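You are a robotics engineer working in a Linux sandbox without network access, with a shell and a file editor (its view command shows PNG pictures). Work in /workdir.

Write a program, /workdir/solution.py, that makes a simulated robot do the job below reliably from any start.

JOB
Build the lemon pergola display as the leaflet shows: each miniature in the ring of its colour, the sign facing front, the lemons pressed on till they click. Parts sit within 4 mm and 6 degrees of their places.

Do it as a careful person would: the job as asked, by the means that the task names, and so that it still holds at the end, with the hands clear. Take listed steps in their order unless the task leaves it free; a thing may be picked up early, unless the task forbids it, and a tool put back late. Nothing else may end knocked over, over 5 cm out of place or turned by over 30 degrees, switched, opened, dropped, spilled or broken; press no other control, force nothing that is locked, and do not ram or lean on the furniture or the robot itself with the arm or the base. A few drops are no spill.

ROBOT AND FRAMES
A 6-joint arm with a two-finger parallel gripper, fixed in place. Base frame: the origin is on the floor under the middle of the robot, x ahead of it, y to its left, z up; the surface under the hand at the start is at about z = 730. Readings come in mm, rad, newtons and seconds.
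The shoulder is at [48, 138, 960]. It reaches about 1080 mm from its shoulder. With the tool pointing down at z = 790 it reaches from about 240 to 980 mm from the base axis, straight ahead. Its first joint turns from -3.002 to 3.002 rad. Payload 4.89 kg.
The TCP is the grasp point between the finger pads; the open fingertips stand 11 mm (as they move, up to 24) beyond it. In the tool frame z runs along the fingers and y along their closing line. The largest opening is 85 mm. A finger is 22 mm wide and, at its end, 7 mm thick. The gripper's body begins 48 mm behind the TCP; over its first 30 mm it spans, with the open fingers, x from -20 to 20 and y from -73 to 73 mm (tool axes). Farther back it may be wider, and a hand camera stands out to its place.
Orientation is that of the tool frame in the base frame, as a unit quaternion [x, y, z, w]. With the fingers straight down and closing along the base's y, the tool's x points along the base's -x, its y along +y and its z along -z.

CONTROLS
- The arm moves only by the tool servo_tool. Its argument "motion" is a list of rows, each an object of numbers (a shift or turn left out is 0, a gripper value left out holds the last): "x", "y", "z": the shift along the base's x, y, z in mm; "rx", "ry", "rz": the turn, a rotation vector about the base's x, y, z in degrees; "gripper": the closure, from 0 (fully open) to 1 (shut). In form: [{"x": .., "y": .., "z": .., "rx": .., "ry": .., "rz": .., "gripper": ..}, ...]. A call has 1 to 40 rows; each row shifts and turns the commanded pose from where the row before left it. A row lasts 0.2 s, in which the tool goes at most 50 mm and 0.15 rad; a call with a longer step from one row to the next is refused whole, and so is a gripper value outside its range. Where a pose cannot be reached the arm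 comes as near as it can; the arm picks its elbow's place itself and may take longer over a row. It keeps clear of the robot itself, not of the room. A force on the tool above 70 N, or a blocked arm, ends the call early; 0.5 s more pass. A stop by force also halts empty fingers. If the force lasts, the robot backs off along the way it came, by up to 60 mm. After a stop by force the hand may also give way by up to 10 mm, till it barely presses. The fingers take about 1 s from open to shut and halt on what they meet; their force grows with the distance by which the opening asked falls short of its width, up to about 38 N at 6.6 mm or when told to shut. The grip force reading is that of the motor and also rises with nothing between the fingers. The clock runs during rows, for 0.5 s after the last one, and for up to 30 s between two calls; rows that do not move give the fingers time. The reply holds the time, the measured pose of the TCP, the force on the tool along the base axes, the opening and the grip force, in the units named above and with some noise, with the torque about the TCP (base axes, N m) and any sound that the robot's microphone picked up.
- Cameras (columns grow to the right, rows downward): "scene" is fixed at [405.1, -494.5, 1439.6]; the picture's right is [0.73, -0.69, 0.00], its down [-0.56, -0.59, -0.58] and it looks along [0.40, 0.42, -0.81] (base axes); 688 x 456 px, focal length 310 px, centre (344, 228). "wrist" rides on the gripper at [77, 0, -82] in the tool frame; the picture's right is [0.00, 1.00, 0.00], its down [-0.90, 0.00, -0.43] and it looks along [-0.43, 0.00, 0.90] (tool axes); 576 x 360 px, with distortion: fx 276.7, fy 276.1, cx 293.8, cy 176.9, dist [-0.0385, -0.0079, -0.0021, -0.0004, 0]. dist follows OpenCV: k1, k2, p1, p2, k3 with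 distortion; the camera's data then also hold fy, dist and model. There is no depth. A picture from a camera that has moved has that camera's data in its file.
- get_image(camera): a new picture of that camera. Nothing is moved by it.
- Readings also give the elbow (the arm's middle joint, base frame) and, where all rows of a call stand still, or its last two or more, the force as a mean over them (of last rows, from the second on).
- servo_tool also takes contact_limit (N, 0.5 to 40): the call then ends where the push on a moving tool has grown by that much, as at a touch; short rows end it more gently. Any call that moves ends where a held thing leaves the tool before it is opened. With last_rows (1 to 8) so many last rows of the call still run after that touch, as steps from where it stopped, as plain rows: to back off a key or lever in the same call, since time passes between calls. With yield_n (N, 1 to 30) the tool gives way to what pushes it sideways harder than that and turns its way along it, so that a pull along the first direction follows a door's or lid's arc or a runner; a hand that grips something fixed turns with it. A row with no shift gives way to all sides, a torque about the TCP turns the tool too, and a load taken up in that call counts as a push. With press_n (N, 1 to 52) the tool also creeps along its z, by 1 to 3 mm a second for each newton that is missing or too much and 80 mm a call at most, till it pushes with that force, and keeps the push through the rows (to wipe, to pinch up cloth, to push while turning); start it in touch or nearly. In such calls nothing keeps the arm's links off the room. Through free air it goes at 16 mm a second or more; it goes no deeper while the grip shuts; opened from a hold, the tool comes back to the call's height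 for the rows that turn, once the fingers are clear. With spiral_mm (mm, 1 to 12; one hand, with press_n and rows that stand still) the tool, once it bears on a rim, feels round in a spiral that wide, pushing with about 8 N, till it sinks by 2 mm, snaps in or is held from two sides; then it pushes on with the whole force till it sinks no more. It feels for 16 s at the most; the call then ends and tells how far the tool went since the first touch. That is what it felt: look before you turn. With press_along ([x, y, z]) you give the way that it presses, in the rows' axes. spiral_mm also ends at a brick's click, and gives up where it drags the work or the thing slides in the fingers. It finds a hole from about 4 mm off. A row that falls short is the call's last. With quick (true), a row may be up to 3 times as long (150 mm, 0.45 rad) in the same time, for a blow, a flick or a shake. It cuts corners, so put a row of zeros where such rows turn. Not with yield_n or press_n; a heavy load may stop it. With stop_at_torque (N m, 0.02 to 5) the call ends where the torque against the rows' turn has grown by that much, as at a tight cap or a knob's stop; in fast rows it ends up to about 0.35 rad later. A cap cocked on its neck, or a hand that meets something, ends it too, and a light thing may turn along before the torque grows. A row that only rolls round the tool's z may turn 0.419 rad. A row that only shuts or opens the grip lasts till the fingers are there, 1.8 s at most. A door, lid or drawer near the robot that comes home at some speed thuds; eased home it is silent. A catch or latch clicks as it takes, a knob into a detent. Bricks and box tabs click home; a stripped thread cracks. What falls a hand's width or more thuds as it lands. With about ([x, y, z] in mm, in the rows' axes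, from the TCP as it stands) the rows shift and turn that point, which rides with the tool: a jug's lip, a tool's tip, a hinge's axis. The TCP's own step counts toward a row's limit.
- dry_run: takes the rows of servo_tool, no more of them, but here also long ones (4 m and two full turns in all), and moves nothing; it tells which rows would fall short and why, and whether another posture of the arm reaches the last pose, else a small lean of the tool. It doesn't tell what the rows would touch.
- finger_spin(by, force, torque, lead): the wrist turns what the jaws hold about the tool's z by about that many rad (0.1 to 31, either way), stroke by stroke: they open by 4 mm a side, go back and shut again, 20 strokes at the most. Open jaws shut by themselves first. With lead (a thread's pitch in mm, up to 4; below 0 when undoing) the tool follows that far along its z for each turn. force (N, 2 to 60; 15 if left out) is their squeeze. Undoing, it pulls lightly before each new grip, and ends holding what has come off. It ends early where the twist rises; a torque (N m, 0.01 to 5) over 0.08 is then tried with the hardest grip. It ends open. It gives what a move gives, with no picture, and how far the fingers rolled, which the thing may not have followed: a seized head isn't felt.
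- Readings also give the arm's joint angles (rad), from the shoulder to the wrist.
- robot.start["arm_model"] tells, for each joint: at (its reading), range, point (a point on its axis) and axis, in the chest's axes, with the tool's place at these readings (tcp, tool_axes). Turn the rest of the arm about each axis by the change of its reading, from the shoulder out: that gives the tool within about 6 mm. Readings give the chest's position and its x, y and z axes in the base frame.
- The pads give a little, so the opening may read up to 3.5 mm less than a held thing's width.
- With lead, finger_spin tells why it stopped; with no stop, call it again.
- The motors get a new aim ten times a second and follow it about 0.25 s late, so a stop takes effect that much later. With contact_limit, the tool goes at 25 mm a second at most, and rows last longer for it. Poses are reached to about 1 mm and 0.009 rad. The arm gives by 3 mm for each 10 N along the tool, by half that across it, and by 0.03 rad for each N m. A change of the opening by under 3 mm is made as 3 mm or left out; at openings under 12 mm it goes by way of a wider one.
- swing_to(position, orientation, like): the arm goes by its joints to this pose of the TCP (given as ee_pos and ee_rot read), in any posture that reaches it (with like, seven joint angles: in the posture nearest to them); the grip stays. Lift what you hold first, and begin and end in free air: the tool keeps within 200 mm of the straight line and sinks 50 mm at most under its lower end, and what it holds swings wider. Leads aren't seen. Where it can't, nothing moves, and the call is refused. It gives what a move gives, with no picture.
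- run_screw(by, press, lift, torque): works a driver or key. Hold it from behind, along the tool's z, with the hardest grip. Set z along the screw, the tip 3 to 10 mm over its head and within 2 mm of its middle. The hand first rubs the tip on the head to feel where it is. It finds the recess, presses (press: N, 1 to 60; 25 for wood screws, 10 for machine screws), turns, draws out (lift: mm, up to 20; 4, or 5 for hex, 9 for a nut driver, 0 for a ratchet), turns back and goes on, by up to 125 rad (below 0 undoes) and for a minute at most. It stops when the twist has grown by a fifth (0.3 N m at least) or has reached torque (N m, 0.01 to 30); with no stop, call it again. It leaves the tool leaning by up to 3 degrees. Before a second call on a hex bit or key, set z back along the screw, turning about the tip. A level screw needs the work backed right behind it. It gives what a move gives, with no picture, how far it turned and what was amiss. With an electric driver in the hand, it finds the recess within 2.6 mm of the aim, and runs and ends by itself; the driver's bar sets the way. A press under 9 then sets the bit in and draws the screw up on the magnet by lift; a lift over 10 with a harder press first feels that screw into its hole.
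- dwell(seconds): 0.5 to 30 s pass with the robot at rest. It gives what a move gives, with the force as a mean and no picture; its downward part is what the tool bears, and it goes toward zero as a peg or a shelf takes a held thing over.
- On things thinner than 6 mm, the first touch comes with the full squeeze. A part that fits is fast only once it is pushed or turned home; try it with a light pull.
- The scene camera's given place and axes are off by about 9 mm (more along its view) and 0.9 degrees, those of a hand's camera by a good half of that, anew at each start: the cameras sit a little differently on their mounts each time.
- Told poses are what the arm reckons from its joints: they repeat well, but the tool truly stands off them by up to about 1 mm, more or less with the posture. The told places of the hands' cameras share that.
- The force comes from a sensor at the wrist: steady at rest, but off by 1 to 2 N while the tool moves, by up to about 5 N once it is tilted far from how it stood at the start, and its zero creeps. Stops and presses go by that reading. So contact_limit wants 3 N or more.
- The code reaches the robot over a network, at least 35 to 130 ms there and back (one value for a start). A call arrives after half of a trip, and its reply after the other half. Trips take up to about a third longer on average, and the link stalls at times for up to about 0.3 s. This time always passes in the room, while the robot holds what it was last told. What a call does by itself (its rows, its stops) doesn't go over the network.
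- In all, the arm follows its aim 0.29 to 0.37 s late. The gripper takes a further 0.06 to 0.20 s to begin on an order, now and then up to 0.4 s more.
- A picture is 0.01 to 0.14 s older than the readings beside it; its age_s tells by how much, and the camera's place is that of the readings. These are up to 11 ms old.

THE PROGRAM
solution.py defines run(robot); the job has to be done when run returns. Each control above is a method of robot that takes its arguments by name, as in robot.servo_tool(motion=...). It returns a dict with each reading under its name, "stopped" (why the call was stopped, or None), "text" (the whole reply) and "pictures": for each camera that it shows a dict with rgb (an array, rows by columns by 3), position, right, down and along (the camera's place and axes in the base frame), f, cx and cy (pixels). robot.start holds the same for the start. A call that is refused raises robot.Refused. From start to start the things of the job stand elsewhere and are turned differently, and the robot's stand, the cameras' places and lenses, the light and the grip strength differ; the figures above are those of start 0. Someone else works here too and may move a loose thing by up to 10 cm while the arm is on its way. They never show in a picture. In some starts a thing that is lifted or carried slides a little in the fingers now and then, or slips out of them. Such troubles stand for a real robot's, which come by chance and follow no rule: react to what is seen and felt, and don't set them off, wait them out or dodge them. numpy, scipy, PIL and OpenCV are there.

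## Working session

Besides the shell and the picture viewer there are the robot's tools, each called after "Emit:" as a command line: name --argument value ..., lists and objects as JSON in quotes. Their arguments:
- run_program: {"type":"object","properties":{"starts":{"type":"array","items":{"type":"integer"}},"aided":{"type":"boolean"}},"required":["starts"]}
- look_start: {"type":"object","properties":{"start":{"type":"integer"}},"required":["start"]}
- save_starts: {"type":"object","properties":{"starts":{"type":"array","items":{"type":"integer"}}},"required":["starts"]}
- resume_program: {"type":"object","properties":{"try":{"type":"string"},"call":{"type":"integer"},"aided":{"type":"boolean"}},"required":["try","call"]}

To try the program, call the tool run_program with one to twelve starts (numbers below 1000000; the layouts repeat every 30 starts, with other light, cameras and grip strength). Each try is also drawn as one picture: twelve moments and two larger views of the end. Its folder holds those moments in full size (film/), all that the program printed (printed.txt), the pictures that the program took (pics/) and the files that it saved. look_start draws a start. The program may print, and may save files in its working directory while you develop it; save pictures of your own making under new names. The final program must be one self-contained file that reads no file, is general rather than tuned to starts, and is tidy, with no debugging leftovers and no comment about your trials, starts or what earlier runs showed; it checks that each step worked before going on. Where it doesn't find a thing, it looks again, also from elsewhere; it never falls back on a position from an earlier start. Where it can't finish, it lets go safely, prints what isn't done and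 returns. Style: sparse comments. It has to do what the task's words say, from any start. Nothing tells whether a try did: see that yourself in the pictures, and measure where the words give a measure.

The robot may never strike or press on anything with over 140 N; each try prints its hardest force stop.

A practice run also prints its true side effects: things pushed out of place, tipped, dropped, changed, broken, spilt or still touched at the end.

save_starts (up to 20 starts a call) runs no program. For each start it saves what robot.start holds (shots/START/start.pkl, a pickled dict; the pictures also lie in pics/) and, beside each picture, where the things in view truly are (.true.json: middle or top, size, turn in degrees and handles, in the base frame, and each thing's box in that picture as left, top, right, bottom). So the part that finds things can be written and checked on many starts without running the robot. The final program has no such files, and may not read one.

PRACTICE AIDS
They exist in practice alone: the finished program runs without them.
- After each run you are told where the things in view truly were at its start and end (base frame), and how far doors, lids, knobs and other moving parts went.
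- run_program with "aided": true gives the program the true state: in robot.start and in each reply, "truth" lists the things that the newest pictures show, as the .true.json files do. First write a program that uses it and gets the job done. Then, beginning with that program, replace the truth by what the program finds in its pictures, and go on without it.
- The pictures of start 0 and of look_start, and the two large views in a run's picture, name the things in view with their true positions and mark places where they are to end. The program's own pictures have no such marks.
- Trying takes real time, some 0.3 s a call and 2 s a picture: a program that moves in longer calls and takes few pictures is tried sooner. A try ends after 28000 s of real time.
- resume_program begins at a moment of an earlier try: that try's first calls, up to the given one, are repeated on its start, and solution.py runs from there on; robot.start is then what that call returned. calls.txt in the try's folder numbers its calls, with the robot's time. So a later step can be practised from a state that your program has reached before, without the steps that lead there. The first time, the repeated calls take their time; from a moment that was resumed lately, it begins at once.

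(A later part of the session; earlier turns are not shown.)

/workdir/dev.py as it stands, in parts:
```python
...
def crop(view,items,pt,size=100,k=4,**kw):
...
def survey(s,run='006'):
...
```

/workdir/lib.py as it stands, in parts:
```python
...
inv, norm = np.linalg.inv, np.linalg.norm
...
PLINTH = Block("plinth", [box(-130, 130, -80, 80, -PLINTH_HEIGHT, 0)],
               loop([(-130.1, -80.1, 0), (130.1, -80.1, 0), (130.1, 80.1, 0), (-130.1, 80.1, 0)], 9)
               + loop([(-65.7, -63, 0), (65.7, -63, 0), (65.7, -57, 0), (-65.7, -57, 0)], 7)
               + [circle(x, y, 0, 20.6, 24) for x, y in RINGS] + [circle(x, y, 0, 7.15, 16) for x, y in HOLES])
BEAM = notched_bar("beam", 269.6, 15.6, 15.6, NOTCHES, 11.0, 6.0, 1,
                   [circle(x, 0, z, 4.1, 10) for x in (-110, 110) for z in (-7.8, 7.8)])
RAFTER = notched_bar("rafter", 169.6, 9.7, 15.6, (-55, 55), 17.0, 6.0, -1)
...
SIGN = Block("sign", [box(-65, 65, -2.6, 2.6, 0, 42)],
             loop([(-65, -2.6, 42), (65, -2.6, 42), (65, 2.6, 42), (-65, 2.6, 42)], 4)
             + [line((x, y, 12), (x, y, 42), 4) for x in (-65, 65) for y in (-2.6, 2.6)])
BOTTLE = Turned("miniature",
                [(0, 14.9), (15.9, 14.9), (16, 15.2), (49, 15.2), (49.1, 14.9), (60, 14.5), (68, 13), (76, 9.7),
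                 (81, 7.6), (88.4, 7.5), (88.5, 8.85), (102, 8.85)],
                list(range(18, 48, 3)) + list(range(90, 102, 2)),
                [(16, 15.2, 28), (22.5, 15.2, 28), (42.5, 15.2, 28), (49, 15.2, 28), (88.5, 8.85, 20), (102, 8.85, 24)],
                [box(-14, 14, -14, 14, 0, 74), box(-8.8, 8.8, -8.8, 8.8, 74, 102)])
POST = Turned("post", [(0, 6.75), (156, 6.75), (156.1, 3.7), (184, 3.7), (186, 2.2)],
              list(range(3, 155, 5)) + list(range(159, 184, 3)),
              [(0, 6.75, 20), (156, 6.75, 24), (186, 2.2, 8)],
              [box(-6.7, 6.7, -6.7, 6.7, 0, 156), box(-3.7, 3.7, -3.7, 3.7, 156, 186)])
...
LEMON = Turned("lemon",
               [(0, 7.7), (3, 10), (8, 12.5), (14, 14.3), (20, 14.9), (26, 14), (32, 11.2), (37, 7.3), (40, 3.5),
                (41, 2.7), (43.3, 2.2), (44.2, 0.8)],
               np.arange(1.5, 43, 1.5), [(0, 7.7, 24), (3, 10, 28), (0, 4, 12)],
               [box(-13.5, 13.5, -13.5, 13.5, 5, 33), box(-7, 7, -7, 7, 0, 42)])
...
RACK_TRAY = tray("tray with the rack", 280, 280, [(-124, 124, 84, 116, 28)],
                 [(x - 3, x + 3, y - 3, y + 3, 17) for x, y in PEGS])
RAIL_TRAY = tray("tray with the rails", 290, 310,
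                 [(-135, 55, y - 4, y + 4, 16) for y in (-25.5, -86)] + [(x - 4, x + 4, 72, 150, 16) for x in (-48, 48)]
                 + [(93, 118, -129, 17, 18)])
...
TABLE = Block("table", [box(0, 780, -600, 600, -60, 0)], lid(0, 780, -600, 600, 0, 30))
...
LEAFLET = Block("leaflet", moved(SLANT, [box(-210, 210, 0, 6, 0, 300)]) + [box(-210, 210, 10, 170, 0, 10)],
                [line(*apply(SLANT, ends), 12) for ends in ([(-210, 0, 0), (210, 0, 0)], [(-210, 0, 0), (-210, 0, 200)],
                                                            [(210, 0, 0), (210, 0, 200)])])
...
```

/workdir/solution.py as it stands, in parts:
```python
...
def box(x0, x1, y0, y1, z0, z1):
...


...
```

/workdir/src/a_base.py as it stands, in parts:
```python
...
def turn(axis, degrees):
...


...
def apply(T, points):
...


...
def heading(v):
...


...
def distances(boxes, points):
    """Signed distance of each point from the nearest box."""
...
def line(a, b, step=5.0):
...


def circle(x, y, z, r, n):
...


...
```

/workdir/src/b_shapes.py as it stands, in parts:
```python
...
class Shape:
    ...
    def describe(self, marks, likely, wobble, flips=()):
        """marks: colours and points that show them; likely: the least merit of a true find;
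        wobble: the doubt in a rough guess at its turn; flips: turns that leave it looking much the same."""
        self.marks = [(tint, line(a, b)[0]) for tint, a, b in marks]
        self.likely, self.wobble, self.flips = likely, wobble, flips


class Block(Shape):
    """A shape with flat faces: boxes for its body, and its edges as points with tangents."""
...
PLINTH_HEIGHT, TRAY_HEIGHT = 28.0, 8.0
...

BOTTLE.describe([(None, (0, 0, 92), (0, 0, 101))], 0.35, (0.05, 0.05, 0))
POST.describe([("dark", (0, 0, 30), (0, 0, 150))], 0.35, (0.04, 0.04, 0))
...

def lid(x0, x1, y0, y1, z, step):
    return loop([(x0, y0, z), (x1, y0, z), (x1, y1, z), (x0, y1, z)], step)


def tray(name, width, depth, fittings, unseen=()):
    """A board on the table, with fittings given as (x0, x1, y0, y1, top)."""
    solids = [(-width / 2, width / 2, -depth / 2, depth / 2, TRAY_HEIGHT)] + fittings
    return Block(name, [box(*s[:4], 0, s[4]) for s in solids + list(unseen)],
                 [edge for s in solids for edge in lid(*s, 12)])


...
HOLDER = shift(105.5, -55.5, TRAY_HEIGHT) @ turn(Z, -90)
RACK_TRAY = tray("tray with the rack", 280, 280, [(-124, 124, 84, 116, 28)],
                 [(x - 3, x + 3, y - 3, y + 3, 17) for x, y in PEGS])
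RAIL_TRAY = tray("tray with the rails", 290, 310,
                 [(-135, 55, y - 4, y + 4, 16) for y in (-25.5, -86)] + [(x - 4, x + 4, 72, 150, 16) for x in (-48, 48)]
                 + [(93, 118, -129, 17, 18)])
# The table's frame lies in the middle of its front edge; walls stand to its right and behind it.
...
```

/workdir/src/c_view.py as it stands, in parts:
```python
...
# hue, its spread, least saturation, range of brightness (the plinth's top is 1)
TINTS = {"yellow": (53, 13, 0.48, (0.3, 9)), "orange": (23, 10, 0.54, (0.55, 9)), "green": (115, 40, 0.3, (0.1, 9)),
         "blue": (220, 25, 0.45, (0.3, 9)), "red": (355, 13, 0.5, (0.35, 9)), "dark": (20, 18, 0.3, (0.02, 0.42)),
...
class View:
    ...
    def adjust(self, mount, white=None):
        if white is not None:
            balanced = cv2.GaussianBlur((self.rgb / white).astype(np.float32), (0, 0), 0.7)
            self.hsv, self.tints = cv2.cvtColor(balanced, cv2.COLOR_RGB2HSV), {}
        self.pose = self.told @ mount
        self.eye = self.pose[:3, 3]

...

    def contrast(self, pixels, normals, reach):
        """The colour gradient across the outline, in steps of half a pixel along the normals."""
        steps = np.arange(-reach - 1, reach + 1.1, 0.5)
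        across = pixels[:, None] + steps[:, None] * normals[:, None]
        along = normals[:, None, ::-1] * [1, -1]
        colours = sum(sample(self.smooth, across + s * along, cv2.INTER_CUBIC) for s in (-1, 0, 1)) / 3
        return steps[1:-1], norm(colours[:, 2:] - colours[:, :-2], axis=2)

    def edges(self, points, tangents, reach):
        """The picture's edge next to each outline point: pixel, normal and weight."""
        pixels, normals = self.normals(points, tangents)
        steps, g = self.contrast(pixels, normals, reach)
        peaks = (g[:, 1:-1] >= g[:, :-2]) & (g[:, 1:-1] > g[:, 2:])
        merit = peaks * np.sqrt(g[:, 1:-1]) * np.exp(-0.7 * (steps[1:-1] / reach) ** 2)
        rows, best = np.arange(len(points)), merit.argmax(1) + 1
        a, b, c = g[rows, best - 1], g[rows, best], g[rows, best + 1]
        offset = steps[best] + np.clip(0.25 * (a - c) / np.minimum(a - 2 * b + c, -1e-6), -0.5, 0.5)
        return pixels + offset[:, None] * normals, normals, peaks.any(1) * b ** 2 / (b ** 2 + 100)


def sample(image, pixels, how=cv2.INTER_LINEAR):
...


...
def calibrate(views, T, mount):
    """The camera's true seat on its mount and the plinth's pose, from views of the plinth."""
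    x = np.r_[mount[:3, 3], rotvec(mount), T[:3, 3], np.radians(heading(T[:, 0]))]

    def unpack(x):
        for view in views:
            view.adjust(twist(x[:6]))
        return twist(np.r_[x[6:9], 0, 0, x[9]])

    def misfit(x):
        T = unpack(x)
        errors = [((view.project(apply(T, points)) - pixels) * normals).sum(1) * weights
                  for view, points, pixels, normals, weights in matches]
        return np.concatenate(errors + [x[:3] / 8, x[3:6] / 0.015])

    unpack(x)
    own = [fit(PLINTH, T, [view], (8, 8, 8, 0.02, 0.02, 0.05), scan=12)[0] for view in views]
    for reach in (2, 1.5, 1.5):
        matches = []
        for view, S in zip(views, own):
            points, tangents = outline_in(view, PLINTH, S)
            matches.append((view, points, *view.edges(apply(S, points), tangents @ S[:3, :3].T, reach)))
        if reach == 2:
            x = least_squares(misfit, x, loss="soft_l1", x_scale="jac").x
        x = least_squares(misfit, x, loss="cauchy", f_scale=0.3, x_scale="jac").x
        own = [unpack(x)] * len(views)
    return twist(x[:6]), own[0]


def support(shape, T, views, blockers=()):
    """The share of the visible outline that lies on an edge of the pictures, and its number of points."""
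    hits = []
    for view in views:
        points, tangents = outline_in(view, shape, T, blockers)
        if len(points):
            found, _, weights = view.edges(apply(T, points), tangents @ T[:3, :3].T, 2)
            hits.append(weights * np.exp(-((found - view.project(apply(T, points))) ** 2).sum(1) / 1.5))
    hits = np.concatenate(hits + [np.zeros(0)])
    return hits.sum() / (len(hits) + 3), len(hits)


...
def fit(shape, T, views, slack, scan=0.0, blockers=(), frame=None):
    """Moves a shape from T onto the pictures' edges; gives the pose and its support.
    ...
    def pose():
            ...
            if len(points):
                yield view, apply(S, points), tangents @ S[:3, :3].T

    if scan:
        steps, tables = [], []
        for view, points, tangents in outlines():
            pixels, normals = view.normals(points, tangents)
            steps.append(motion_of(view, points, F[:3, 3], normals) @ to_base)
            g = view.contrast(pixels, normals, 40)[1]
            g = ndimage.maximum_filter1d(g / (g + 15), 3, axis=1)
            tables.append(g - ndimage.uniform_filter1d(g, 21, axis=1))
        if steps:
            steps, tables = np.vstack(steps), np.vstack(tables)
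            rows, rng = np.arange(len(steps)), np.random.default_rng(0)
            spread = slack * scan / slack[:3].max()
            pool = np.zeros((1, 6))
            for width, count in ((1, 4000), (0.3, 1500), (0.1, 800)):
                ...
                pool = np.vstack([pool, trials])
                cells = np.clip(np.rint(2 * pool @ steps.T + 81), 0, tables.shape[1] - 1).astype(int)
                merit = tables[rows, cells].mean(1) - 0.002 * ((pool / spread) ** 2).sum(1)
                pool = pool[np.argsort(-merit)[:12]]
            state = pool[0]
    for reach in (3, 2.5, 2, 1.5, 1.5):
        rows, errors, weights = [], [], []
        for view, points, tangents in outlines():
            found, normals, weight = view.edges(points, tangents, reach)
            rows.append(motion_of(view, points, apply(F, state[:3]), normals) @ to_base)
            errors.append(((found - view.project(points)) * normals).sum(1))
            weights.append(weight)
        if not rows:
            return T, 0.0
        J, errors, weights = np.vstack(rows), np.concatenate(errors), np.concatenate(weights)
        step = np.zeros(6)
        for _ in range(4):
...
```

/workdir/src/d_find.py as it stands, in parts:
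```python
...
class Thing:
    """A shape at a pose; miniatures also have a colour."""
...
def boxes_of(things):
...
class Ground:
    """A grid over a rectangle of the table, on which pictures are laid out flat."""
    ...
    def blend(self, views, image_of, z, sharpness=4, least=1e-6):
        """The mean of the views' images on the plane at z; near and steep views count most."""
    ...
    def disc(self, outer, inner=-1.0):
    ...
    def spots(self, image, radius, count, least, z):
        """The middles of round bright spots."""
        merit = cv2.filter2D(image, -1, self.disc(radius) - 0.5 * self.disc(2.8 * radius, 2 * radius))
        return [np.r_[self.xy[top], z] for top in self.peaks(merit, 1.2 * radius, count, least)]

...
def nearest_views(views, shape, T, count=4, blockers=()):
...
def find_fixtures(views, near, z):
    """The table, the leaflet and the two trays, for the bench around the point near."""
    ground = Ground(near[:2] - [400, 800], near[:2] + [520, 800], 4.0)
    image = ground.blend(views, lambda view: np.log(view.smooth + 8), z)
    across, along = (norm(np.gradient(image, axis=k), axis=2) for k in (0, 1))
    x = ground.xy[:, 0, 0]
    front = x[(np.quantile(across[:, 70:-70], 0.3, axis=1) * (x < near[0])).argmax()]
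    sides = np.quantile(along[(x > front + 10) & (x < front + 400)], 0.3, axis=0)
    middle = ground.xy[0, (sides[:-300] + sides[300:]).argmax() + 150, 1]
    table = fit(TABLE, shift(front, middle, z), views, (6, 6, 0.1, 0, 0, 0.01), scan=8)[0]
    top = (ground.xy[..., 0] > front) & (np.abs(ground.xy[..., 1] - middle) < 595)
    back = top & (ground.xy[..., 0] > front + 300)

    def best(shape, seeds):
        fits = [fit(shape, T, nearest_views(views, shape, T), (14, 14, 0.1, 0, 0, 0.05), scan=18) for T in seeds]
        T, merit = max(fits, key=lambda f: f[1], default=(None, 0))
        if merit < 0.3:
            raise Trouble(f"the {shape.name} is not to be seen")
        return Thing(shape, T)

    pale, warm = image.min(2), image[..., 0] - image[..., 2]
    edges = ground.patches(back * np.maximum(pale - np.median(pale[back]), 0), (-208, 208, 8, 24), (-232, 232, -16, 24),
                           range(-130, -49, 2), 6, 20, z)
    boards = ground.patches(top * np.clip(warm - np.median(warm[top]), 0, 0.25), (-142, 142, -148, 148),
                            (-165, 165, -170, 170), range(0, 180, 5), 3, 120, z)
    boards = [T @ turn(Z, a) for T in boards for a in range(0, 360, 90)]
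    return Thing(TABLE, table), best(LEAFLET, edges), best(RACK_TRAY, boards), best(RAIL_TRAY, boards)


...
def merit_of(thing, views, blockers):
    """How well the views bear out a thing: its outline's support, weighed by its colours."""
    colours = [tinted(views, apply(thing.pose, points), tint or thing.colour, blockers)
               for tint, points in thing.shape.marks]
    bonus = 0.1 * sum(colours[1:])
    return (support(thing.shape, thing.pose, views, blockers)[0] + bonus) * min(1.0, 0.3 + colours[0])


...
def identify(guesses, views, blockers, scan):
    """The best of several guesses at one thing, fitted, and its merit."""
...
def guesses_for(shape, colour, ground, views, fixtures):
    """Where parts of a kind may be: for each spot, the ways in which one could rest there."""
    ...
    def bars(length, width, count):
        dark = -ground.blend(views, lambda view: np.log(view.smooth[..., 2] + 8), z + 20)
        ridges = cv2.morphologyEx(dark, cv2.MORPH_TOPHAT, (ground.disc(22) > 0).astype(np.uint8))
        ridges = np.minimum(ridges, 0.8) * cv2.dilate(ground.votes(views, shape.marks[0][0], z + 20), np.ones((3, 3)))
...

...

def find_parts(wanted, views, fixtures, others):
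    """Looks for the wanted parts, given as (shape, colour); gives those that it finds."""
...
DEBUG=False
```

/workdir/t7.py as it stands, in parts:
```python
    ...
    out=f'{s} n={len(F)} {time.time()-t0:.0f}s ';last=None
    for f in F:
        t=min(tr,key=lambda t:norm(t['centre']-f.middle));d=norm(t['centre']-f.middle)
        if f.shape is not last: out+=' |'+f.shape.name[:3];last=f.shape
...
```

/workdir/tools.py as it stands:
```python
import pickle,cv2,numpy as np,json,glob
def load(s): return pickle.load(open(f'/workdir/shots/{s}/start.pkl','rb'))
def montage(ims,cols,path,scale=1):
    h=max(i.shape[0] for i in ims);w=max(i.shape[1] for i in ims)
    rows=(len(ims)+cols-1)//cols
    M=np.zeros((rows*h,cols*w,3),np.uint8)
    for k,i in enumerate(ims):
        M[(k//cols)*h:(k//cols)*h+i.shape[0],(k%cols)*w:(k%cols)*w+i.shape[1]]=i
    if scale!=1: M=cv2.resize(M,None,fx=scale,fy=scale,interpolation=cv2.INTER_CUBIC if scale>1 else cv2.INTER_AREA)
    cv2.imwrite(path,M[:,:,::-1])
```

```bash
cd /workdir; python3 - <<'E'
s=open('/workdir/src/d_find.py').read()
s=s.replace("merit = cv2.filter2D(image, -1, self.disc(radius) - 0.5 * self.disc(2.8 * radius, 2 * radius))","merit = (cv2.filter2D(image, -1, self.disc(radius))\n                 - 0.5 * cv2.filter2D(image, -1, self.disc(2.8 * radius, 2 * radius)))")
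open('/workdir/src/d_find.py','w').write(s)
E
(OMP_NUM_THREADS=1 python3 t7.py "range(5)" > tmp/o1 2>&1 & OMP_NUM_THREADS=1 python3 t7.py "range(5,10)" >tmp/o2 2>&1; wait); cat tmp/o1 tmp/o2
```

```text
0 n=20 35s  |min 0.50 0.56(d3,2/0) 0.57 0.61 0.54 |pos 0.71 0.67 0.67 0.66 |sig 0.61(z761,3) |bea 0.74 0.69 |lem 0.69(z757,20) 0.68(z745,106) 0.59(z753,97) 0.48(z754,99) |raf 0.71 0.64(d3,2/0) 0.63(d2,3/0) 0.59
1 n=20 34s  |min 0.43 0.56 0.51 0.61 0.49 |pos 0.71 0.69 0.68 0.68 |sig 0.57(z753,5) |bea 0.74 0.60(d12,87/0) |lem 0.60(z750,95) 0.53(z745,106) 0.46(z745,89) 0.45(z746,108) |raf 0.67 0.66 0.62 0.54
2 n=20 33s  |min 0.49 0.62 0.58 0.68 0.56 |pos 0.76 0.70 0.70 0.68 |sig 0.46(z747,2) |bea 0.77 0.77 |lem 0.80(z754,85) 0.71(z746,101) 0.63(z753,89) 0.60(z750,95) |raf 0.72 0.68 0.67 0.64
Traceback (most recent call last):
  File "/workdir/t7.py", line 7, in <module>
    fx=find_fixtures(vs,P[:3,3],730.)
  File "/workdir/lib.py", line 685, in find_fixtures
    return Thing(TABLE, table), best(LEAFLET, edges), best(RACK_TRAY, boards), best(RAIL_TRAY, boards)
                                                                               ~~~~^^^^^^^^^^^^^^^^^^^
  File "/workdir/lib.py", line 676, in best
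    raise Trouble(f"the {shape.name} is not to be seen")
lib.Trouble: the tray with the rails is not to be seen
5 n=19 35s  |min 0.47 0.60 0.58 0.65 0.58 |pos 0.72 0.67 0.66 0.46(d42,89/4) |sig 0.58(z755,0) |bea 0.77 |lem 0.62(z753,80) 0.45(z747,87) 0.43(z761,90) 0.42(z759,11) |raf 0.72 0.65 0.63 0.46(d78,6/0)
6 n=20 33s  |min 0.52 0.62 0.61 0.67 0.59 |pos 0.75 0.73 0.71 0.70 |sig 0.66(z758,1) |bea 0.79 0.75 |lem 0.71(z754,87) 0.67(z743,104) 0.61(z754,81) 0.61(z745,95) |raf 0.77 0.69 0.67 0.45(d84,7/0)
Traceback (most recent call last):
  File "/workdir/t7.py", line 7, in <module>
    fx=find_fixtures(vs,P[:3,3],730.)
  File "/workdir/lib.py", line 685, in find_fixtures
    return Thing(TABLE, table), best(LEAFLET, edges), best(RACK_TRAY, boards), best(RAIL_TRAY, boards)
                                ~~~~^^^^^^^^^^^^^^^^
  File "/workdir/lib.py", line 676, in best
    raise Trouble(f"the {shape.name} is not to be seen")
lib.Trouble: the leaflet is not to be seen
```

```bash
cd /workdir; cat > t8.py <<'E'
from dev import *
ims=[]
for s in (3,7):
    views,P,tr=survey(s);near=P[:3,3];z=730.
    ground = Ground(near[:2] - [400, 800], near[:2] + [520, 800], 4.0)
    image = ground.blend(views, lambda view: np.log(view.smooth + 8), z)
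    across, along = (norm(np.gradient(image, axis=k), axis=2) for k in (0, 1))
    x = ground.xy[:, 0, 0]
    front = x[(np.quantile(across[:, 70:-70], 0.3, axis=1) * (x < near[0])).argmax()]
    sides = np.quantile(along[(x > front + 10) & (x < front + 400)], 0.3, axis=0)
    middle = ground.xy[0, (sides[:-300] + sides[300:]).argmax() + 150, 1]
    print(front,middle,len(views));ims.append(np.clip(np.exp(image),0,255).astype(np.uint8)[::-1,::-1])
montage(ims,2,'tmp/a.png',1.5)
E
python3 t8.py
```

```text
548.9575427712698 -139.8175398970252 13
597.882153319548 -143.16107282785947 12
```

View /workdir/tmp/a.png

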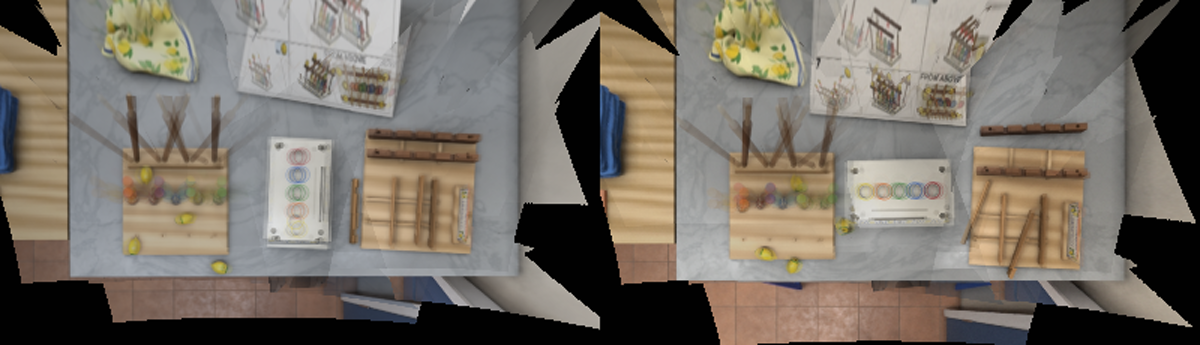

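```bash
cd /workdir; python3 - <<'E'
s=open('/workdir/src/c_view.py').read()
s=s.replace("            self.hsv, self.tints = cv2.cvtColor(balanced, cv2.COLOR_RGB2HSV), {}\n","            self.hsv, self.log, self.tints = cv2.cvtColor(balanced, cv2.COLOR_RGB2HSV), np.log(balanced + 0.04), {}\n")
open('/workdir/src/c_view.py','w').write(s)
s=open('/workdir/src/d_find.py').read()
s=s.replace("lambda view: np.log(view.smooth + 8)","lambda view: view.log").replace("lambda view: np.log(view.smooth[..., 2] + 8)","lambda view: view.log[..., 2]")
s=s.replace("""        fits = [fit(shape, T, nearest_views(views, shape, T), (14, 14, 0.1, 0, 0, 0.05), scan=18) for T in seeds]
""","""        fits = [fit(shape, T, nearest_views(views, shape, T), (14, 14, 0.1, 0, 0, 0.04), scan=28) for T in seeds]
        if DEBUG: print(shape.name,[(T[:2,3].round(),round(m,2)) for T,m in sorted(fits,key=lambda f:-f[1])[:3]])
""").replace("range(-130, -49, 2), 6, 20, z)","range(-130, -49, 2), 10, 16, z)")
open('/workdir/src/d_find.py','w').write(s)
E
cat > t8.py <<'E'
from dev import *
import lib;lib.DEBUG=True
for s in (3,7,5,0):
    views,P,tr=survey(s)
    try: find_fixtures(views,P[:3,3],730.)
    except Trouble as e: print(e)
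E
python3 t8.py | sed 's/array//g;s/np.float64//g'
```

```text
leaflet [(([1004., -201.]), (0.85)), (([1029.,  -58.]), (0.57)), (([1026.,  -74.]), (0.55))]
tray with the rack [(([748., 169.]), (0.56)), (([749., 169.]), (0.42)), (([748., 169.]), (0.38))]
tray with the rails [(([ 774., -474.]), (0.48)), (([ 807., -486.]), (0.26)), (([ 819., -477.]), (0.25))]
leaflet [(([ 920., -187.]), (0.41)), (([ 920., -157.]), (0.4)), (([ 921., -195.]), (0.32))]
tray with the rack [(([798., 168.]), (0.57)), (([797., 168.]), (0.42)), (([ 807., -475.]), (0.4))]
tray with the rails [(([ 793., -480.]), (0.55)), (([ 793., -480.]), (0.38)), (([ 802., -491.]), (0.27))]
leaflet [(([883.,  85.]), (0.87)), (([882.,  33.]), (0.62)), (([885., 154.]), (0.58))]
tray with the rack [(([661., 370.]), (0.53)), (([ 637., -270.]), (0.38)), (([ 637., -271.]), (0.37))]
tray with the rails [(([ 652., -266.]), (0.54)), (([ 652., -266.]), (0.37)), (([ 636., -277.]), (0.28))]
leaflet [(([ 904., -115.]), (0.78)), (([901., -66.]), (0.63)), (([896.,  14.]), (0.44))]
tray with the rack [(([649., 225.]), (0.52)), (([649., 225.]), (0.4)), (([ 645., -414.]), (0.39))]
tray with the rails [(([ 654., -410.]), (0.48)), (([ 640., -421.]), (0.29)), (([ 630., -410.]), (0.29))]
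```

```bash
cd /workdir; python3 - <<'E'
s=open('/workdir/src/d_find.py').read()
s=s.replace("    back = top & (ground.xy[..., 0] > front + 300)\n","    back = top & (ground.xy[..., 0] > front + 300) & (norm(ground.xy - near[:2], axis=2) > 160)\n")
s=s.replace("        if DEBUG: print(shape.name,[(T[:2,3].round(),round(m,2)) for T,m in sorted(fits,key=lambda f:-f[1])[:3]])\n","")
a=s.index("def find_parts")
s=s[:a]+'''def overlaps(thing, boxes):
    core = apply(thing.pose, thing.shape.middle + 0.6 * (thing.shape.skin - thing.shape.middle))
    return (distances(boxes, core) < 0).mean() > 0.08


def find_parts(wanted, views, fixtures, others):
    """Looks for the wanted parts, given as (shape, colour); gives those that it finds."""
    table = fixtures[0].pose[:3, 3]
    ground = Ground(table[:2] - [30, 600], table[:2] + [640, 600], 2.0)
    candidates, known = [], boxes_of(others)
    for shape, colour in dict.fromkeys(wanted):
        count = wanted.count((shape, colour))
        for poses in guesses_for(shape, colour, ground, views, fixtures):
            if count and distances(known, apply(poses[0], shape.middle)[None])[0] > 1:
                near = nearest_views(views, shape, poses[0], 4, known)
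                thing, merit = identify([Thing(shape, T, colour) for T in poses], near, known, 9.0)
                candidates.append((merit - shape.likely, thing))
                thing.merit = merit
                if merit > shape.likely + 0.2 and not overlaps(thing, known):
                    known, count = known + thing.boxes, count - 1
    found, wanted = [], list(wanted)
    for margin, thing in sorted(candidates, key=lambda c: -c[0]):
        if margin > 0 and (thing.shape, thing.colour) in wanted and not overlaps(thing, boxes_of([*fixtures, *others, *found])):
            found.append(thing)
            wanted.remove((thing.shape, thing.colour))
        elif DEBUG: print('   rej', thing, thing.middle.round(), round(heading(thing.pose[:,0])), round(thing.merit, 2))
    return found
DEBUG=False

'''
open('/workdir/src/d_find.py','w').write(s)
s=open('t7.py').read().replace("    for f in F:\n","    for f in sorted(F,key=lambda f:f.shape.name):\n");open('t7.py','w').write(s)
E
cat > par.sh <<'E'
export OMP_NUM_THREADS=1 OPENBLAS_NUM_THREADS=1
python3 -c "import dev"
python3 $1 "$2" $4 > tmp/o1 2>&1 & (sleep 1; python3 $1 "$3" $4 >tmp/o2 2>&1); wait; cat tmp/o1 tmp/o2
E
bash par.sh t7.py "range(5)" "range(5,10)" d
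```

```text
   rej lemon [606. 340. 755.] 124 0.46
   rej lemon [585. 276. 754.] 91 0.4
   rej lemon [608. 223. 747.] 123 0.39
   rej lemon [1040.  355.  741.] -103 0.38
   rej lemon [656. 183. 766.] 0 0.35
   rej yellow miniature [588. 288. 751.] -118 0.3
   rej yellow miniature [593. 257. 747.] 105 0.29
   rej yellow miniature [731.  74. 748.] 77 0.29
   rej yellow miniature [879. 244. 784.] 0 0.23
   rej rafter [822. 321. 744.] 3 0.07
   rej rafter [820. 103. 737.] -1 0.07
   rej rafter [790. 102. 752.] 4 0.07
   rej rafter [804. 243. 747.] 169 0.04
0 n=20 27s  |bea 0.74 0.69 |lem 0.69(z757,20) 0.68(z745,106) 0.59(z753,97) 0.48(z754,99) |min 0.59 0.57 0.56(d3,2/0) 0.54 0.50 |pos 0.71 0.67 0.67 0.66 |raf 0.64(d3,2/0) 0.63(d2,3/0) 0.60(d16,1/0) 0.59 |sig 0.61(z761,3)
   rej sign [ 594. -533.  753.] -179 0.58
   rej green miniature [999. 334. 755.] -119 0.46
   rej lemon [1039.  352.  755.] 0 0.41
   rej green miniature [1019.  207.  747.] 166 0.4
   rej lemon [1067.  297.  749.] 37 0.39
   rej lemon [459. 236. 745.] -120 0.39
   rej green miniature [1012.  247.  752.] -28 0.36
   rej yellow miniature [970. 185. 754.] 73 0.35
   rej lemon [659. 159. 747.] -15 0.33
   rej lemon [603. 344. 744.] 17 0.29
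   rej yellow miniature [920. 340. 785.] 0 0.27
   rej yellow miniature [633. 335. 745.] 0 0.24
   rej yellow miniature [474. 153. 743.] 104 0.2
   rej green miniature [877. 300. 787.] 0 0.12
   rej rafter [811. 316. 745.] 2 0.06
1 n=19 31s  |bea 0.74 0.60(d12,87/0) |lem 0.60(z750,95) 0.53(z745,106) 0.46(z745,89) 0.45(z746,108) |min 0.61 0.56 0.51 0.49 0.43 |pos 0.71 0.69 0.68 0.68 |raf 0.67 0.66 0.62 0.59
   rej sign [ 662. -520.  748.] 180 0.46
   rej yellow miniature [699. 258. 758.] 151 0.29
   rej yellow miniature [717. 259. 752.] 150 0.27
   rej yellow miniature [617. 154. 749.] -76 0.2
   rej rafter [881. 330. 754.] 5 0.08
   rej yellow miniature [971. 305. 779.] 0 0.06
2 n=19 22s  |bea 0.77 0.77 |lem 0.80(z754,85) 0.71(z746,101) 0.63(z753,89) 0.58(z760,4) |min 0.66 0.62 0.58 0.56 0.49 |pos 0.76 0.70 0.70 0.68 |raf 0.72 0.68 0.67 0.64
   rej sign [ 846. -533.  744.] 87 0.49
   rej rafter [837. 209. 748.] 90 0.47
   rej rafter [837. 155. 748.] 90 0.45
   rej rafter [ 702. -566.  742.] 176 0.45
   rej lemon [810. 249. 753.] 168 0.47
   rej lemon [702. 141. 754.] 0 0.46
   rej lemon [1164.  247.  751.] 36 0.41
   rej lemon [1131.  299.  750.] 36 0.37
   rej lemon [753. 114. 752.] 0 0.3
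   rej yellow miniature [742. 149. 748.] -153 0.29
   rej sign [ 714. -574.  753.] 177 0.18
   rej sign [ 714. -573.  753.] 177 0.18
   rej yellow miniature [776. 209. 756.] -121 0.27
   rej yellow miniature [622. 241. 744.] 92 0.22
   rej yellow miniature [1013.  286.  795.] 0 0.19
   rej rafter [916.  55. 745.] -178 0.06
   rej rafter [927.  53. 747.] -178 0.04
   rej rafter [892. 197. 753.] 163 0.04
   rej rafter [917. 280. 743.] 7 0.03
   rej rafter [889. 138. 749.] 22 0.02
3 n=19 26s  |bea 0.78 0.72 |lem 0.71(z754,89) 0.61(z752,91) 0.59(z759,15) 0.51(z745,102) |min 0.66 0.63 0.60 0.59 0.55 |pos 0.72 0.71 0.70 0.69 |raf 0.72 0.72 0.72 0.41(d93,82/0)
   rej sign [ 648. -516.  755.] 180 0.51
   rej lemon [675. 181. 753.] 99 0.54
   rej rafter [810. 158. 749.] 91 0.45
   rej rafter [ 879. -413.  742.] 83 0.36
   rej rafter [ 892. -312.  743.] 80 0.35
   rej beam [ 666. -449.  755.] 0 0.23
   rej beam [ 597. -450.  754.] 0 0.22
   rej yellow miniature [698. 252. 739.] 150 0.25
   rej yellow miniature [693. 141. 757.] 61 0.24
   rej yellow miniature [697. 278. 749.] 164 0.22
   rej rafter [886. 102. 745.] 178 0.05
   rej beam [859. 315. 754.] 178 0.05
   rej beam [931. 320. 753.] 4 0.05
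   rej rafter [883. 319. 751.] -5 0.05
   rej yellow miniature [981. 294. 792.] 0 0.08
4 n=19 26s  |bea 0.76 0.47(d2,99/32) |lem 0.74(z753,89) 0.72(z753,88) 0.71(z744,103) 0.60(z751,97) |min 0.63 0.57 0.57 0.56 0.51 |pos 0.72 0.72 0.69 0.69 |raf 0.72 0.68 0.68 0.60
   rej sign [ 593. -370.  755.] 178 0.58
   rej rafter [751. 409. 747.] 90 0.48
   rej rafter [746. 317. 754.] 89 0.43
   rej post [ 811. -339.  744.] 60 0.46
   rej lemon [606. 277. 754.] 50 0.4
   rej lemon [672. 313. 748.] -3 0.35
   rej post [752. 256. 825.] 0 0.34
   rej lemon [504. 363. 757.] 0 0.3
   rej rafter [ 873. -247.  741.] 64 0.24
   rej yellow miniature [529. 398. 742.] 45 0.26
   rej yellow miniature [466. 565. 750.] 90 0.25
   rej lemon [1096.  541.  752.] -151 0.25
   rej yellow miniature [655. 286. 757.] -179 0.25
   rej lemon [538. 419. 739.] 134 0.23
   rej rafter [ 808. -347.  745.] 59 0.13
   rej post [ 731. -227.  733.] 88 0.17
   rej post [ 724. -318.  742.] -92 0.17
   rej rafter [818. 481. 756.] -2 0.06
   rej rafter [841. 254. 751.] 176 0.05
   rej rafter [883. 253. 750.] 177 0.05
   rej yellow miniature [905. 484. 776.] 0 0.07
   rej post [764. 282. 832.] 0 0.07
   rej post [835. 254. 747.] -6 0.06
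   rej post [835. 359. 746.] 13 0.05
   rej post [814. 481. 746.] 2 0.04
5 n=18 26s  |bea 0.78 0.77 |lem 0.62(z753,80) 0.45(z747,87) 0.43(z761,90) 0.42(z759,11) |min 0.65 0.60 0.58 0.58 0.47 |pos 0.72 0.67 0.65 |raf 0.73 0.72 0.65 0.63
   rej sign [ 647. -466.  758.] 178 0.66
   rej rafter [ 878. -469.  748.] 106 0.51
   rej rafter [788. 306. 750.] 90 0.47
   rej rafter [787. 193. 752.] 89 0.42
   rej rafter [ 852. -376.  747.] 103 0.32
   rej yellow miniature [976. 361. 785.] 0 0.25
   rej yellow miniature [530. 321. 758.] 180 0.24
   rej yellow miniature [692. 209. 744.] 0 0.24
   rej yellow miniature [626. 200. 759.] 76 0.22
   rej rafter [ 781. -414.  746.] 88 0.12
6 n=19 24s  |bea 0.79 0.75 |lem 0.71(z754,87) 0.67(z743,104) 0.61(z754,81) 0.61(z761,2) |min 0.66 0.62 0.61 0.59 0.52 |pos 0.73 0.71 0.70 0.68 |raf 0.77 0.70 0.69 0.67
   rej rafter [ 729. -577.  742.] 177 0.48
   rej rafter [ 989. -529.  753.] 91 0.4
   rej lemon [677. 209. 742.] 40 0.45
   rej sign [ 733. -582.  752.] 178 0.19
   rej sign [ 733. -580.  753.] 178 0.19
   rej sign [ 589. -194.  754.] 90 0.13
   rej sign [952. 266. 747.] 0 0.04
   rej rafter [972. 265. 745.] 176 0.04
   rej rafter [947. 149. 741.] 10 0.03
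7 n=19 16s  |bea 0.82 0.76 |lem 0.77(z745,102) 0.68(z745,106) 0.67(z753,85) 0.62(z752,88) |min 0.68 0.65 0.63 0.62 0.56 |pos 0.70 0.69 0.67 0.60(d8,0/0) |raf 0.78 0.76 0.75 0.58(d20,6/5)
   rej sign [ 572. -435.  752.] 180 0.54
   rej lemon [453. 246. 759.] 0 0.55
   rej lemon [540. 297. 753.] 89 0.55
   rej lemon [1004.  404.  757.] -61 0.47
   rej rafter [749. 432. 752.] 2 0.09
   rej rafter [764. 438. 752.] 1 0.03
8 n=19 18s  |bea 0.84 0.74 |lem 0.87(z752,88) 0.73(z753,86) 0.67(z751,83) 0.64(z753,14) |min 0.72 0.72 0.67 0.65 0.57 |pos 0.75 0.75 0.75 0.75 |raf 0.78 0.77 0.68 0.67
   rej sign [ 649. -476.  752.] 177 0.58
   rej lemon [578. 164. 758.] -3 0.51
   rej lemon [637. 256. 753.] 129 0.49
   rej lemon [1108.  353.  753.] 121 0.47
   rej yellow miniature [598. 262. 753.] 151 0.28
   rej yellow miniature [560. 198. 750.] 107 0.25
   rej yellow miniature [577. 265. 745.] 29 0.25
   rej yellow miniature [961. 355. 786.] 0 0.18
9 n=19 25s  |bea 0.79 0.76 |lem 0.83(z745,101) 0.73(z753,86) 0.63(z748,96) 0.61(z761,93) |min 0.64 0.64 0.59 0.57 0.54 |pos 0.73 0.70 0.70 0.67 |raf 0.73 0.72 0.71 0.64
```

```bash
cd /workdir; cat >> dev.py <<'E'
SH={s.name:s for s in (PLINTH,BEAM,RAFTER,SIGN,BOTTLE,POST,LEMON,TABLE,LEAFLET,RACK_TRAY,RAIL_TRAY)}
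def things(s): return [Thing(SH[n],T,c) for n,T,c in pickle.load(open(f'/workdir/tmp/F{s}.pkl','rb'))]
E
cat > t8.py <<'E'
from dev import *
ims=[]
for s in (0,5,1):
    vs,P,tr=survey(s)
    for f in [f for f in things(s) if f.shape is LEMON]:
        for v in nearest_views(vs,LEMON,f.pose,3): ims.append(crop(v,[(LEMON,f.pose)],f.middle,50,3))
montage(ims,12,'tmp/a.png')
E
python3 t8.py
```

```text
(no output)
```

View /workdir/tmp/a.png

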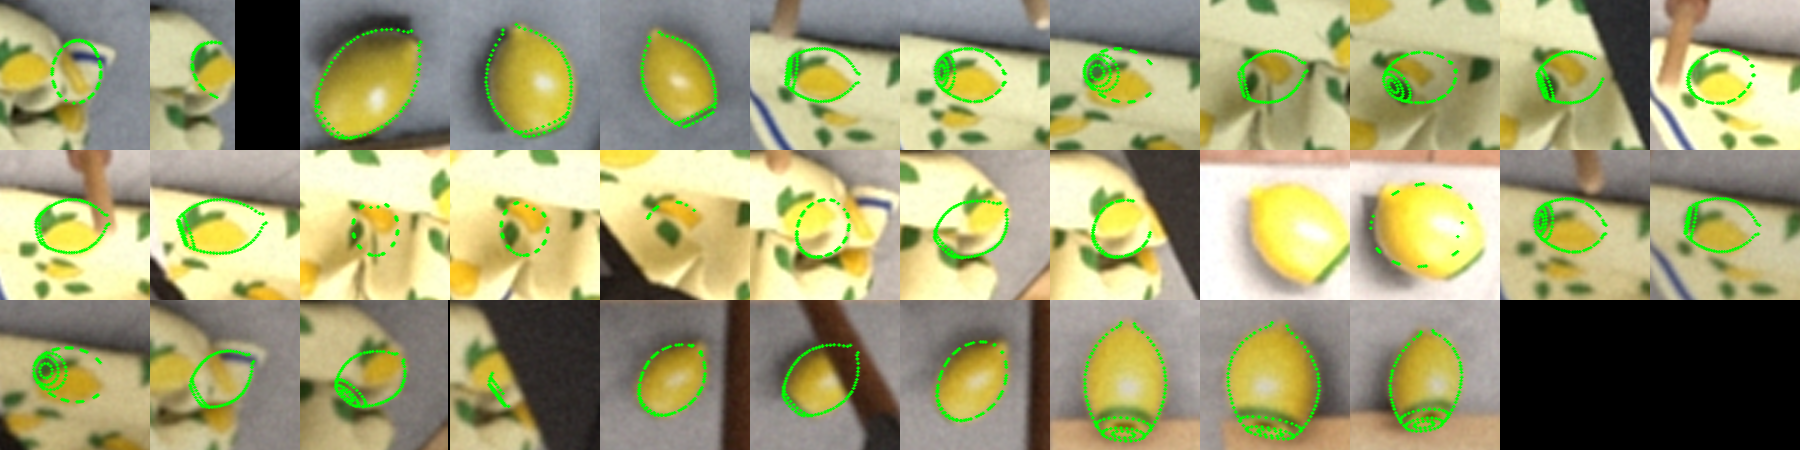

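```bash
cd /workdir; python3 - <<'E'
s=open('/workdir/src/c_view.py').read()
s=s.replace("""            self.hsv, self.log, self.tints = cv2.cvtColor(balanced, cv2.COLOR_RGB2HSV), np.log(balanced + 0.04), {}
""","""            self.hsv, self.log, self.tints = cv2.cvtColor(balanced, cv2.COLOR_RGB2HSV), np.log(balanced + 0.04), {}
            self.chroma = balanced @ np.float32([[-260, -130], [480, 130], [-220, 0]])
""")
s=s.replace("def contrast(self, pixels, normals, reach):","def contrast(self, shape, pixels, normals, reach):")
s=s.replace("        colours = sum(sample(self.smooth, across","        image = self.chroma if shape is LEMON else self.smooth\n        colours = sum(sample(image, across")
s=s.replace("def edges(self, points, tangents, reach):","def edges(self, shape, points, tangents, reach):").replace("self.contrast(pixels","self.contrast(shape, pixels").replace("view.contrast(pixels","view.contrast(shape, pixels")
s=s.replace("view.edges(apply(S, points)","view.edges(PLINTH, apply(S, points)").replace("view.edges(apply(T, points)","view.edges(shape, apply(T, points)").replace("view.edges(points,","view.edges(shape, points,")
s=s.replace('"yellow": (53, 13, 0.48,','"yellow": (54, 13, 0.42,')
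open('/workdir/src/c_view.py','w').write(s)
s=open('/workdir/src/b_shapes.py').read()
s=s.replace("        self.marks = [(tint, line(a, b)[0]) for tint, a, b in marks]\n        self.likely, self.wobble, self.flips = likely, wobble, flips","        self.marks, self.likely, self.wobble, self.flips = marks, likely, wobble, flips")
a=s.index("BOTTLE.describe");b=s.index("\n\ndef lid(")
s=s[:a]+'''BOTTLE.describe([(None, circle(0, 0, 96, 5, 8)[0])], 0.35, (0.05, 0.05, 0))
POST.describe([("dark", line((0, 0, 30), (0, 0, 150))[0])], 0.35, (0.04, 0.04, 0))
LEMON.describe([("yellow", np.vstack([circle(0, 0, z, r, 8)[0] for z, r in ((12, 10), (20, 12), (28, 10), (35, 5))])),
                ("green", circle(0, 0, 1, 5, 8)[0])], 0.4, (0.15, 0.1, 0), [turn(Y, 180)])
SIGN.describe([("clay", line((-60, 0, 42), (60, 0, 42))[0])], 0.3, (0.05, 0.02, 0.03))
BEAM.describe([("brown", line(-130 * X, 130 * X)[0])], 0.35, (0.15, 0.05, 0.04), [turn(X, a) for a in (90, 180, 270)])
RAFTER.describe([("oak", line(-80 * X, 80 * X)[0])], 0.42, (0.1, 0.07, 0.05), [turn(X, 180)])
'''+s[b:]
s=s.replace('''def tray(name, width, depth, fittings, unseen=()):
    """A board on the table, with fittings given as (x0, x1, y0, y1, top)."""
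    solids = [(-width / 2, width / 2, -depth / 2, depth / 2, TRAY_HEIGHT)] + fittings
    return Block(name, [box(*s[:4], 0, s[4]) for s in solids + list(unseen)],
                 [edge for s in solids for edge in lid(*s, 12)])''','''def tray(name, width, depth, fittings):
    """A board on the table, with fittings given as (x0, x1, y0, y1, top)."""
    solids = [(-width / 2, width / 2, -depth / 2, depth / 2, TRAY_HEIGHT)] + fittings
    return Block(name, [box(*s[:4], 0, s[4]) for s in solids], [edge for s in solids for edge in lid(*s, 14)])''')
s=s.replace('''[(-125, 125, 82, 117, 27)],''','').replace('''[(-124, 124, 84, 116, 28)],
                 [(x - 3''','''[(-124, 124, 84, 116, 28)]
                 + [(x - 3''')
s=s.replace("[(93, 118, -129, 17, 18)]","[(93, 102, -129, 17, 18), (109, 118, -129, 17, 18)]")
open('/workdir/src/b_shapes.py','w').write(s)
s=open('/workdir/src/d_find.py').read()
s=s.replace("* min(1.0, 0.3 + colours[0])","* np.clip(2 * colours[0] - 0.5, 0.1, 1)")
s=s.replace("        elif DEBUG: print","        elif DEBUG and margin>-.08: print")
open('/workdir/src/d_find.py','w').write(s)
E
bash par.sh t7.py "range(5)" "range(5,10)" d; python3 t8.py
```

```text
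   rej rafter [ 612. -402.  753.] 178 0.6
   rej yellow miniature [643. 344. 759.] -1 0.33
   rej rafter [733. 163. 749.] 84 0.39
   rej yellow miniature [593. 257. 747.] 105 0.29
   rej yellow miniature [731.  74. 748.] 77 0.29
0 n=20 27s  |bea 0.74 0.69 |lem 0.60(z754,83) 0.53(z754,87) 0.50(z753,85) 0.47(z749,89) |min 0.59 0.57 0.56(d3,2/0) 0.54 0.50 |pos 0.71 0.67 0.67 0.66 |raf 0.71 0.64(d3,2/0) 0.63(d2,3/0) 0.59 |sig 0.61(z761,3)
   rej rafter [ 853. -502.  739.] 73 0.54
   rej rafter [736. 259. 750.] 90 0.47
   rej rafter [ 882. -407.  748.] 66 0.44
   rej green miniature [1011.  257.  752.] -59 0.35
   rej rafter [737. 166. 748.] 90 0.4
   rej green miniature [996. 313. 748.] 75 0.32
   rej yellow miniature [421. 240. 745.] -178 0.31
1 n=20 34s  |bea 0.74 0.60(d12,87/0) |lem 0.61(z745,103) 0.57(z748,90) 0.48(z754,17) 0.43(z747,85) |min 0.61 0.56 0.51 0.49 0.44 |pos 0.71 0.69 0.68 0.68 |raf 0.67 0.66 0.62 0.59 |sig 0.51(z753,5)
   rej sign [ 790. -482.  746.] 90 0.52
   rej sign [ 662. -518.  747.] 0 0.25
   rej sign [ 662. -520.  748.] 180 0.25
   rej yellow miniature [699. 257. 758.] -29 0.29
2 n=19 25s  |bea 0.77 0.76 |lem 0.68(z754,84) 0.65(z746,100) 0.62(z754,82) 0.57(z760,6) |min 0.66 0.62 0.58 0.56 0.50 |pos 0.76 0.70 0.70 0.68 |raf 0.72 0.68 0.67 0.64
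   rej sign [ 846. -533.  744.] 87 0.49
   rej rafter [ 702. -566.  742.] 176 0.45
   rej rafter [837. 198. 747.] 89 0.41
   rej rafter [837. 157. 748.] 90 0.39
   rej yellow miniature [741. 150. 747.] -152 0.28
3 n=18 25s  |bea 0.78 0.71 |lem 0.71(z745,100) 0.66(z753,82) 0.63(z753,88) 0.61(z754,88) |min 0.66 0.63 0.60 0.59 0.55 |pos 0.72 0.71 0.70 0.69 |raf 0.72 0.72 0.72
   rej sign [ 779. -478.  742.] 90 0.56
   rej rafter [809. 256. 748.] 91 0.48
   rej sign [ 648. -516.  755.] 180 0.36
   rej rafter [810. 158. 749.] 91 0.45
   rej rafter [ 879. -413.  742.] 83 0.36
   rej rafter [ 892. -312.  743.] 80 0.35
   rej yellow miniature [673. 139. 745.] 91 0.28
4 n=19 29s  |bea 0.76 0.47(d2,99/32) |lem 0.61(z753,87) 0.61(z753,84) 0.59(z753,87) 0.56(z744,102) |min 0.63 0.57 0.57 0.56 0.51 |pos 0.72 0.72 0.69 0.69 |raf 0.72 0.68 0.68 0.60
   rej post [ 811. -339.  744.] 60 0.46
   rej rafter [751. 409. 747.] 90 0.48
   rej rafter [746. 317. 754.] 89 0.43
   rej lemon [983. 377. 750.] -142 0.38
5 n=19 29s  |bea 0.78 0.77 |lem 0.68(z754,87) 0.59(z745,90) 0.56(z754,84) 0.47(z746,87) |min 0.65 0.60 0.58 0.58 0.47 |pos 0.72 0.67 0.65 |raf 0.73 0.72 0.65 0.63 |sig 0.58(z755,0)
   rej rafter [788. 306. 750.] 90 0.47
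   rej rafter [ 878. -469.  748.] 106 0.47
   rej rafter [787. 193. 752.] 89 0.42
6 n=20 29s  |bea 0.79 0.75 |lem 0.67(z753,81) 0.59(z754,82) 0.48(z745,71) 0.44(z761,3) |min 0.66 0.62 0.61 0.59 0.52 |pos 0.73 0.71 0.70 0.68 |raf 0.77 0.70 0.69 0.67 |sig 0.61(z754,2)
   rej rafter [ 989. -529.  753.] 91 0.4
   rej rafter [ 729. -573.  745.] 177 0.38
   rej lemon [1137.  172.  753.] 42 0.35
7 n=19 20s  |bea 0.82 0.76 |lem 0.61(z744,103) 0.57(z758,3) 0.56(z745,105) 0.54(z753,88) |min 0.68 0.65 0.63 0.62 0.56 |pos 0.70 0.69 0.67 0.60(d8,0/0) |raf 0.78 0.76 0.75 0.58(d20,6/5)
   rej sign [ 758. -260.  750.] 90 0.38
   rej sign [ 576. -440.  744.] 0 0.37
   rej sign [ 572. -435.  752.] 180 0.35
   rej lemon [933. 324. 749.] -160 0.34
8 n=19 19s  |bea 0.84 0.74 |lem 0.73(z753,87) 0.72(z752,84) 0.59(z753,75) 0.49(z749,85) |min 0.72 0.72 0.67 0.65 0.57 |pos 0.75 0.75 0.75 0.75 |raf 0.78 0.77 0.68 0.67
   rej sign [ 649. -476.  752.] 177 0.45
   rej lemon [1034.  275.  748.] -170 0.35
   rej yellow miniature [598. 262. 753.] 151 0.29
9 n=20 24s  |bea 0.79 0.76 |lem 0.63(z752,86) 0.60(z745,100) 0.58(z754,87) 0.51(z753,94) |min 0.64 0.64 0.59 0.57 0.54 |pos 0.73 0.70 0.70 0.67 |raf 0.73 0.72 0.71 0.64 |sig 0.45(z752,5)
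```

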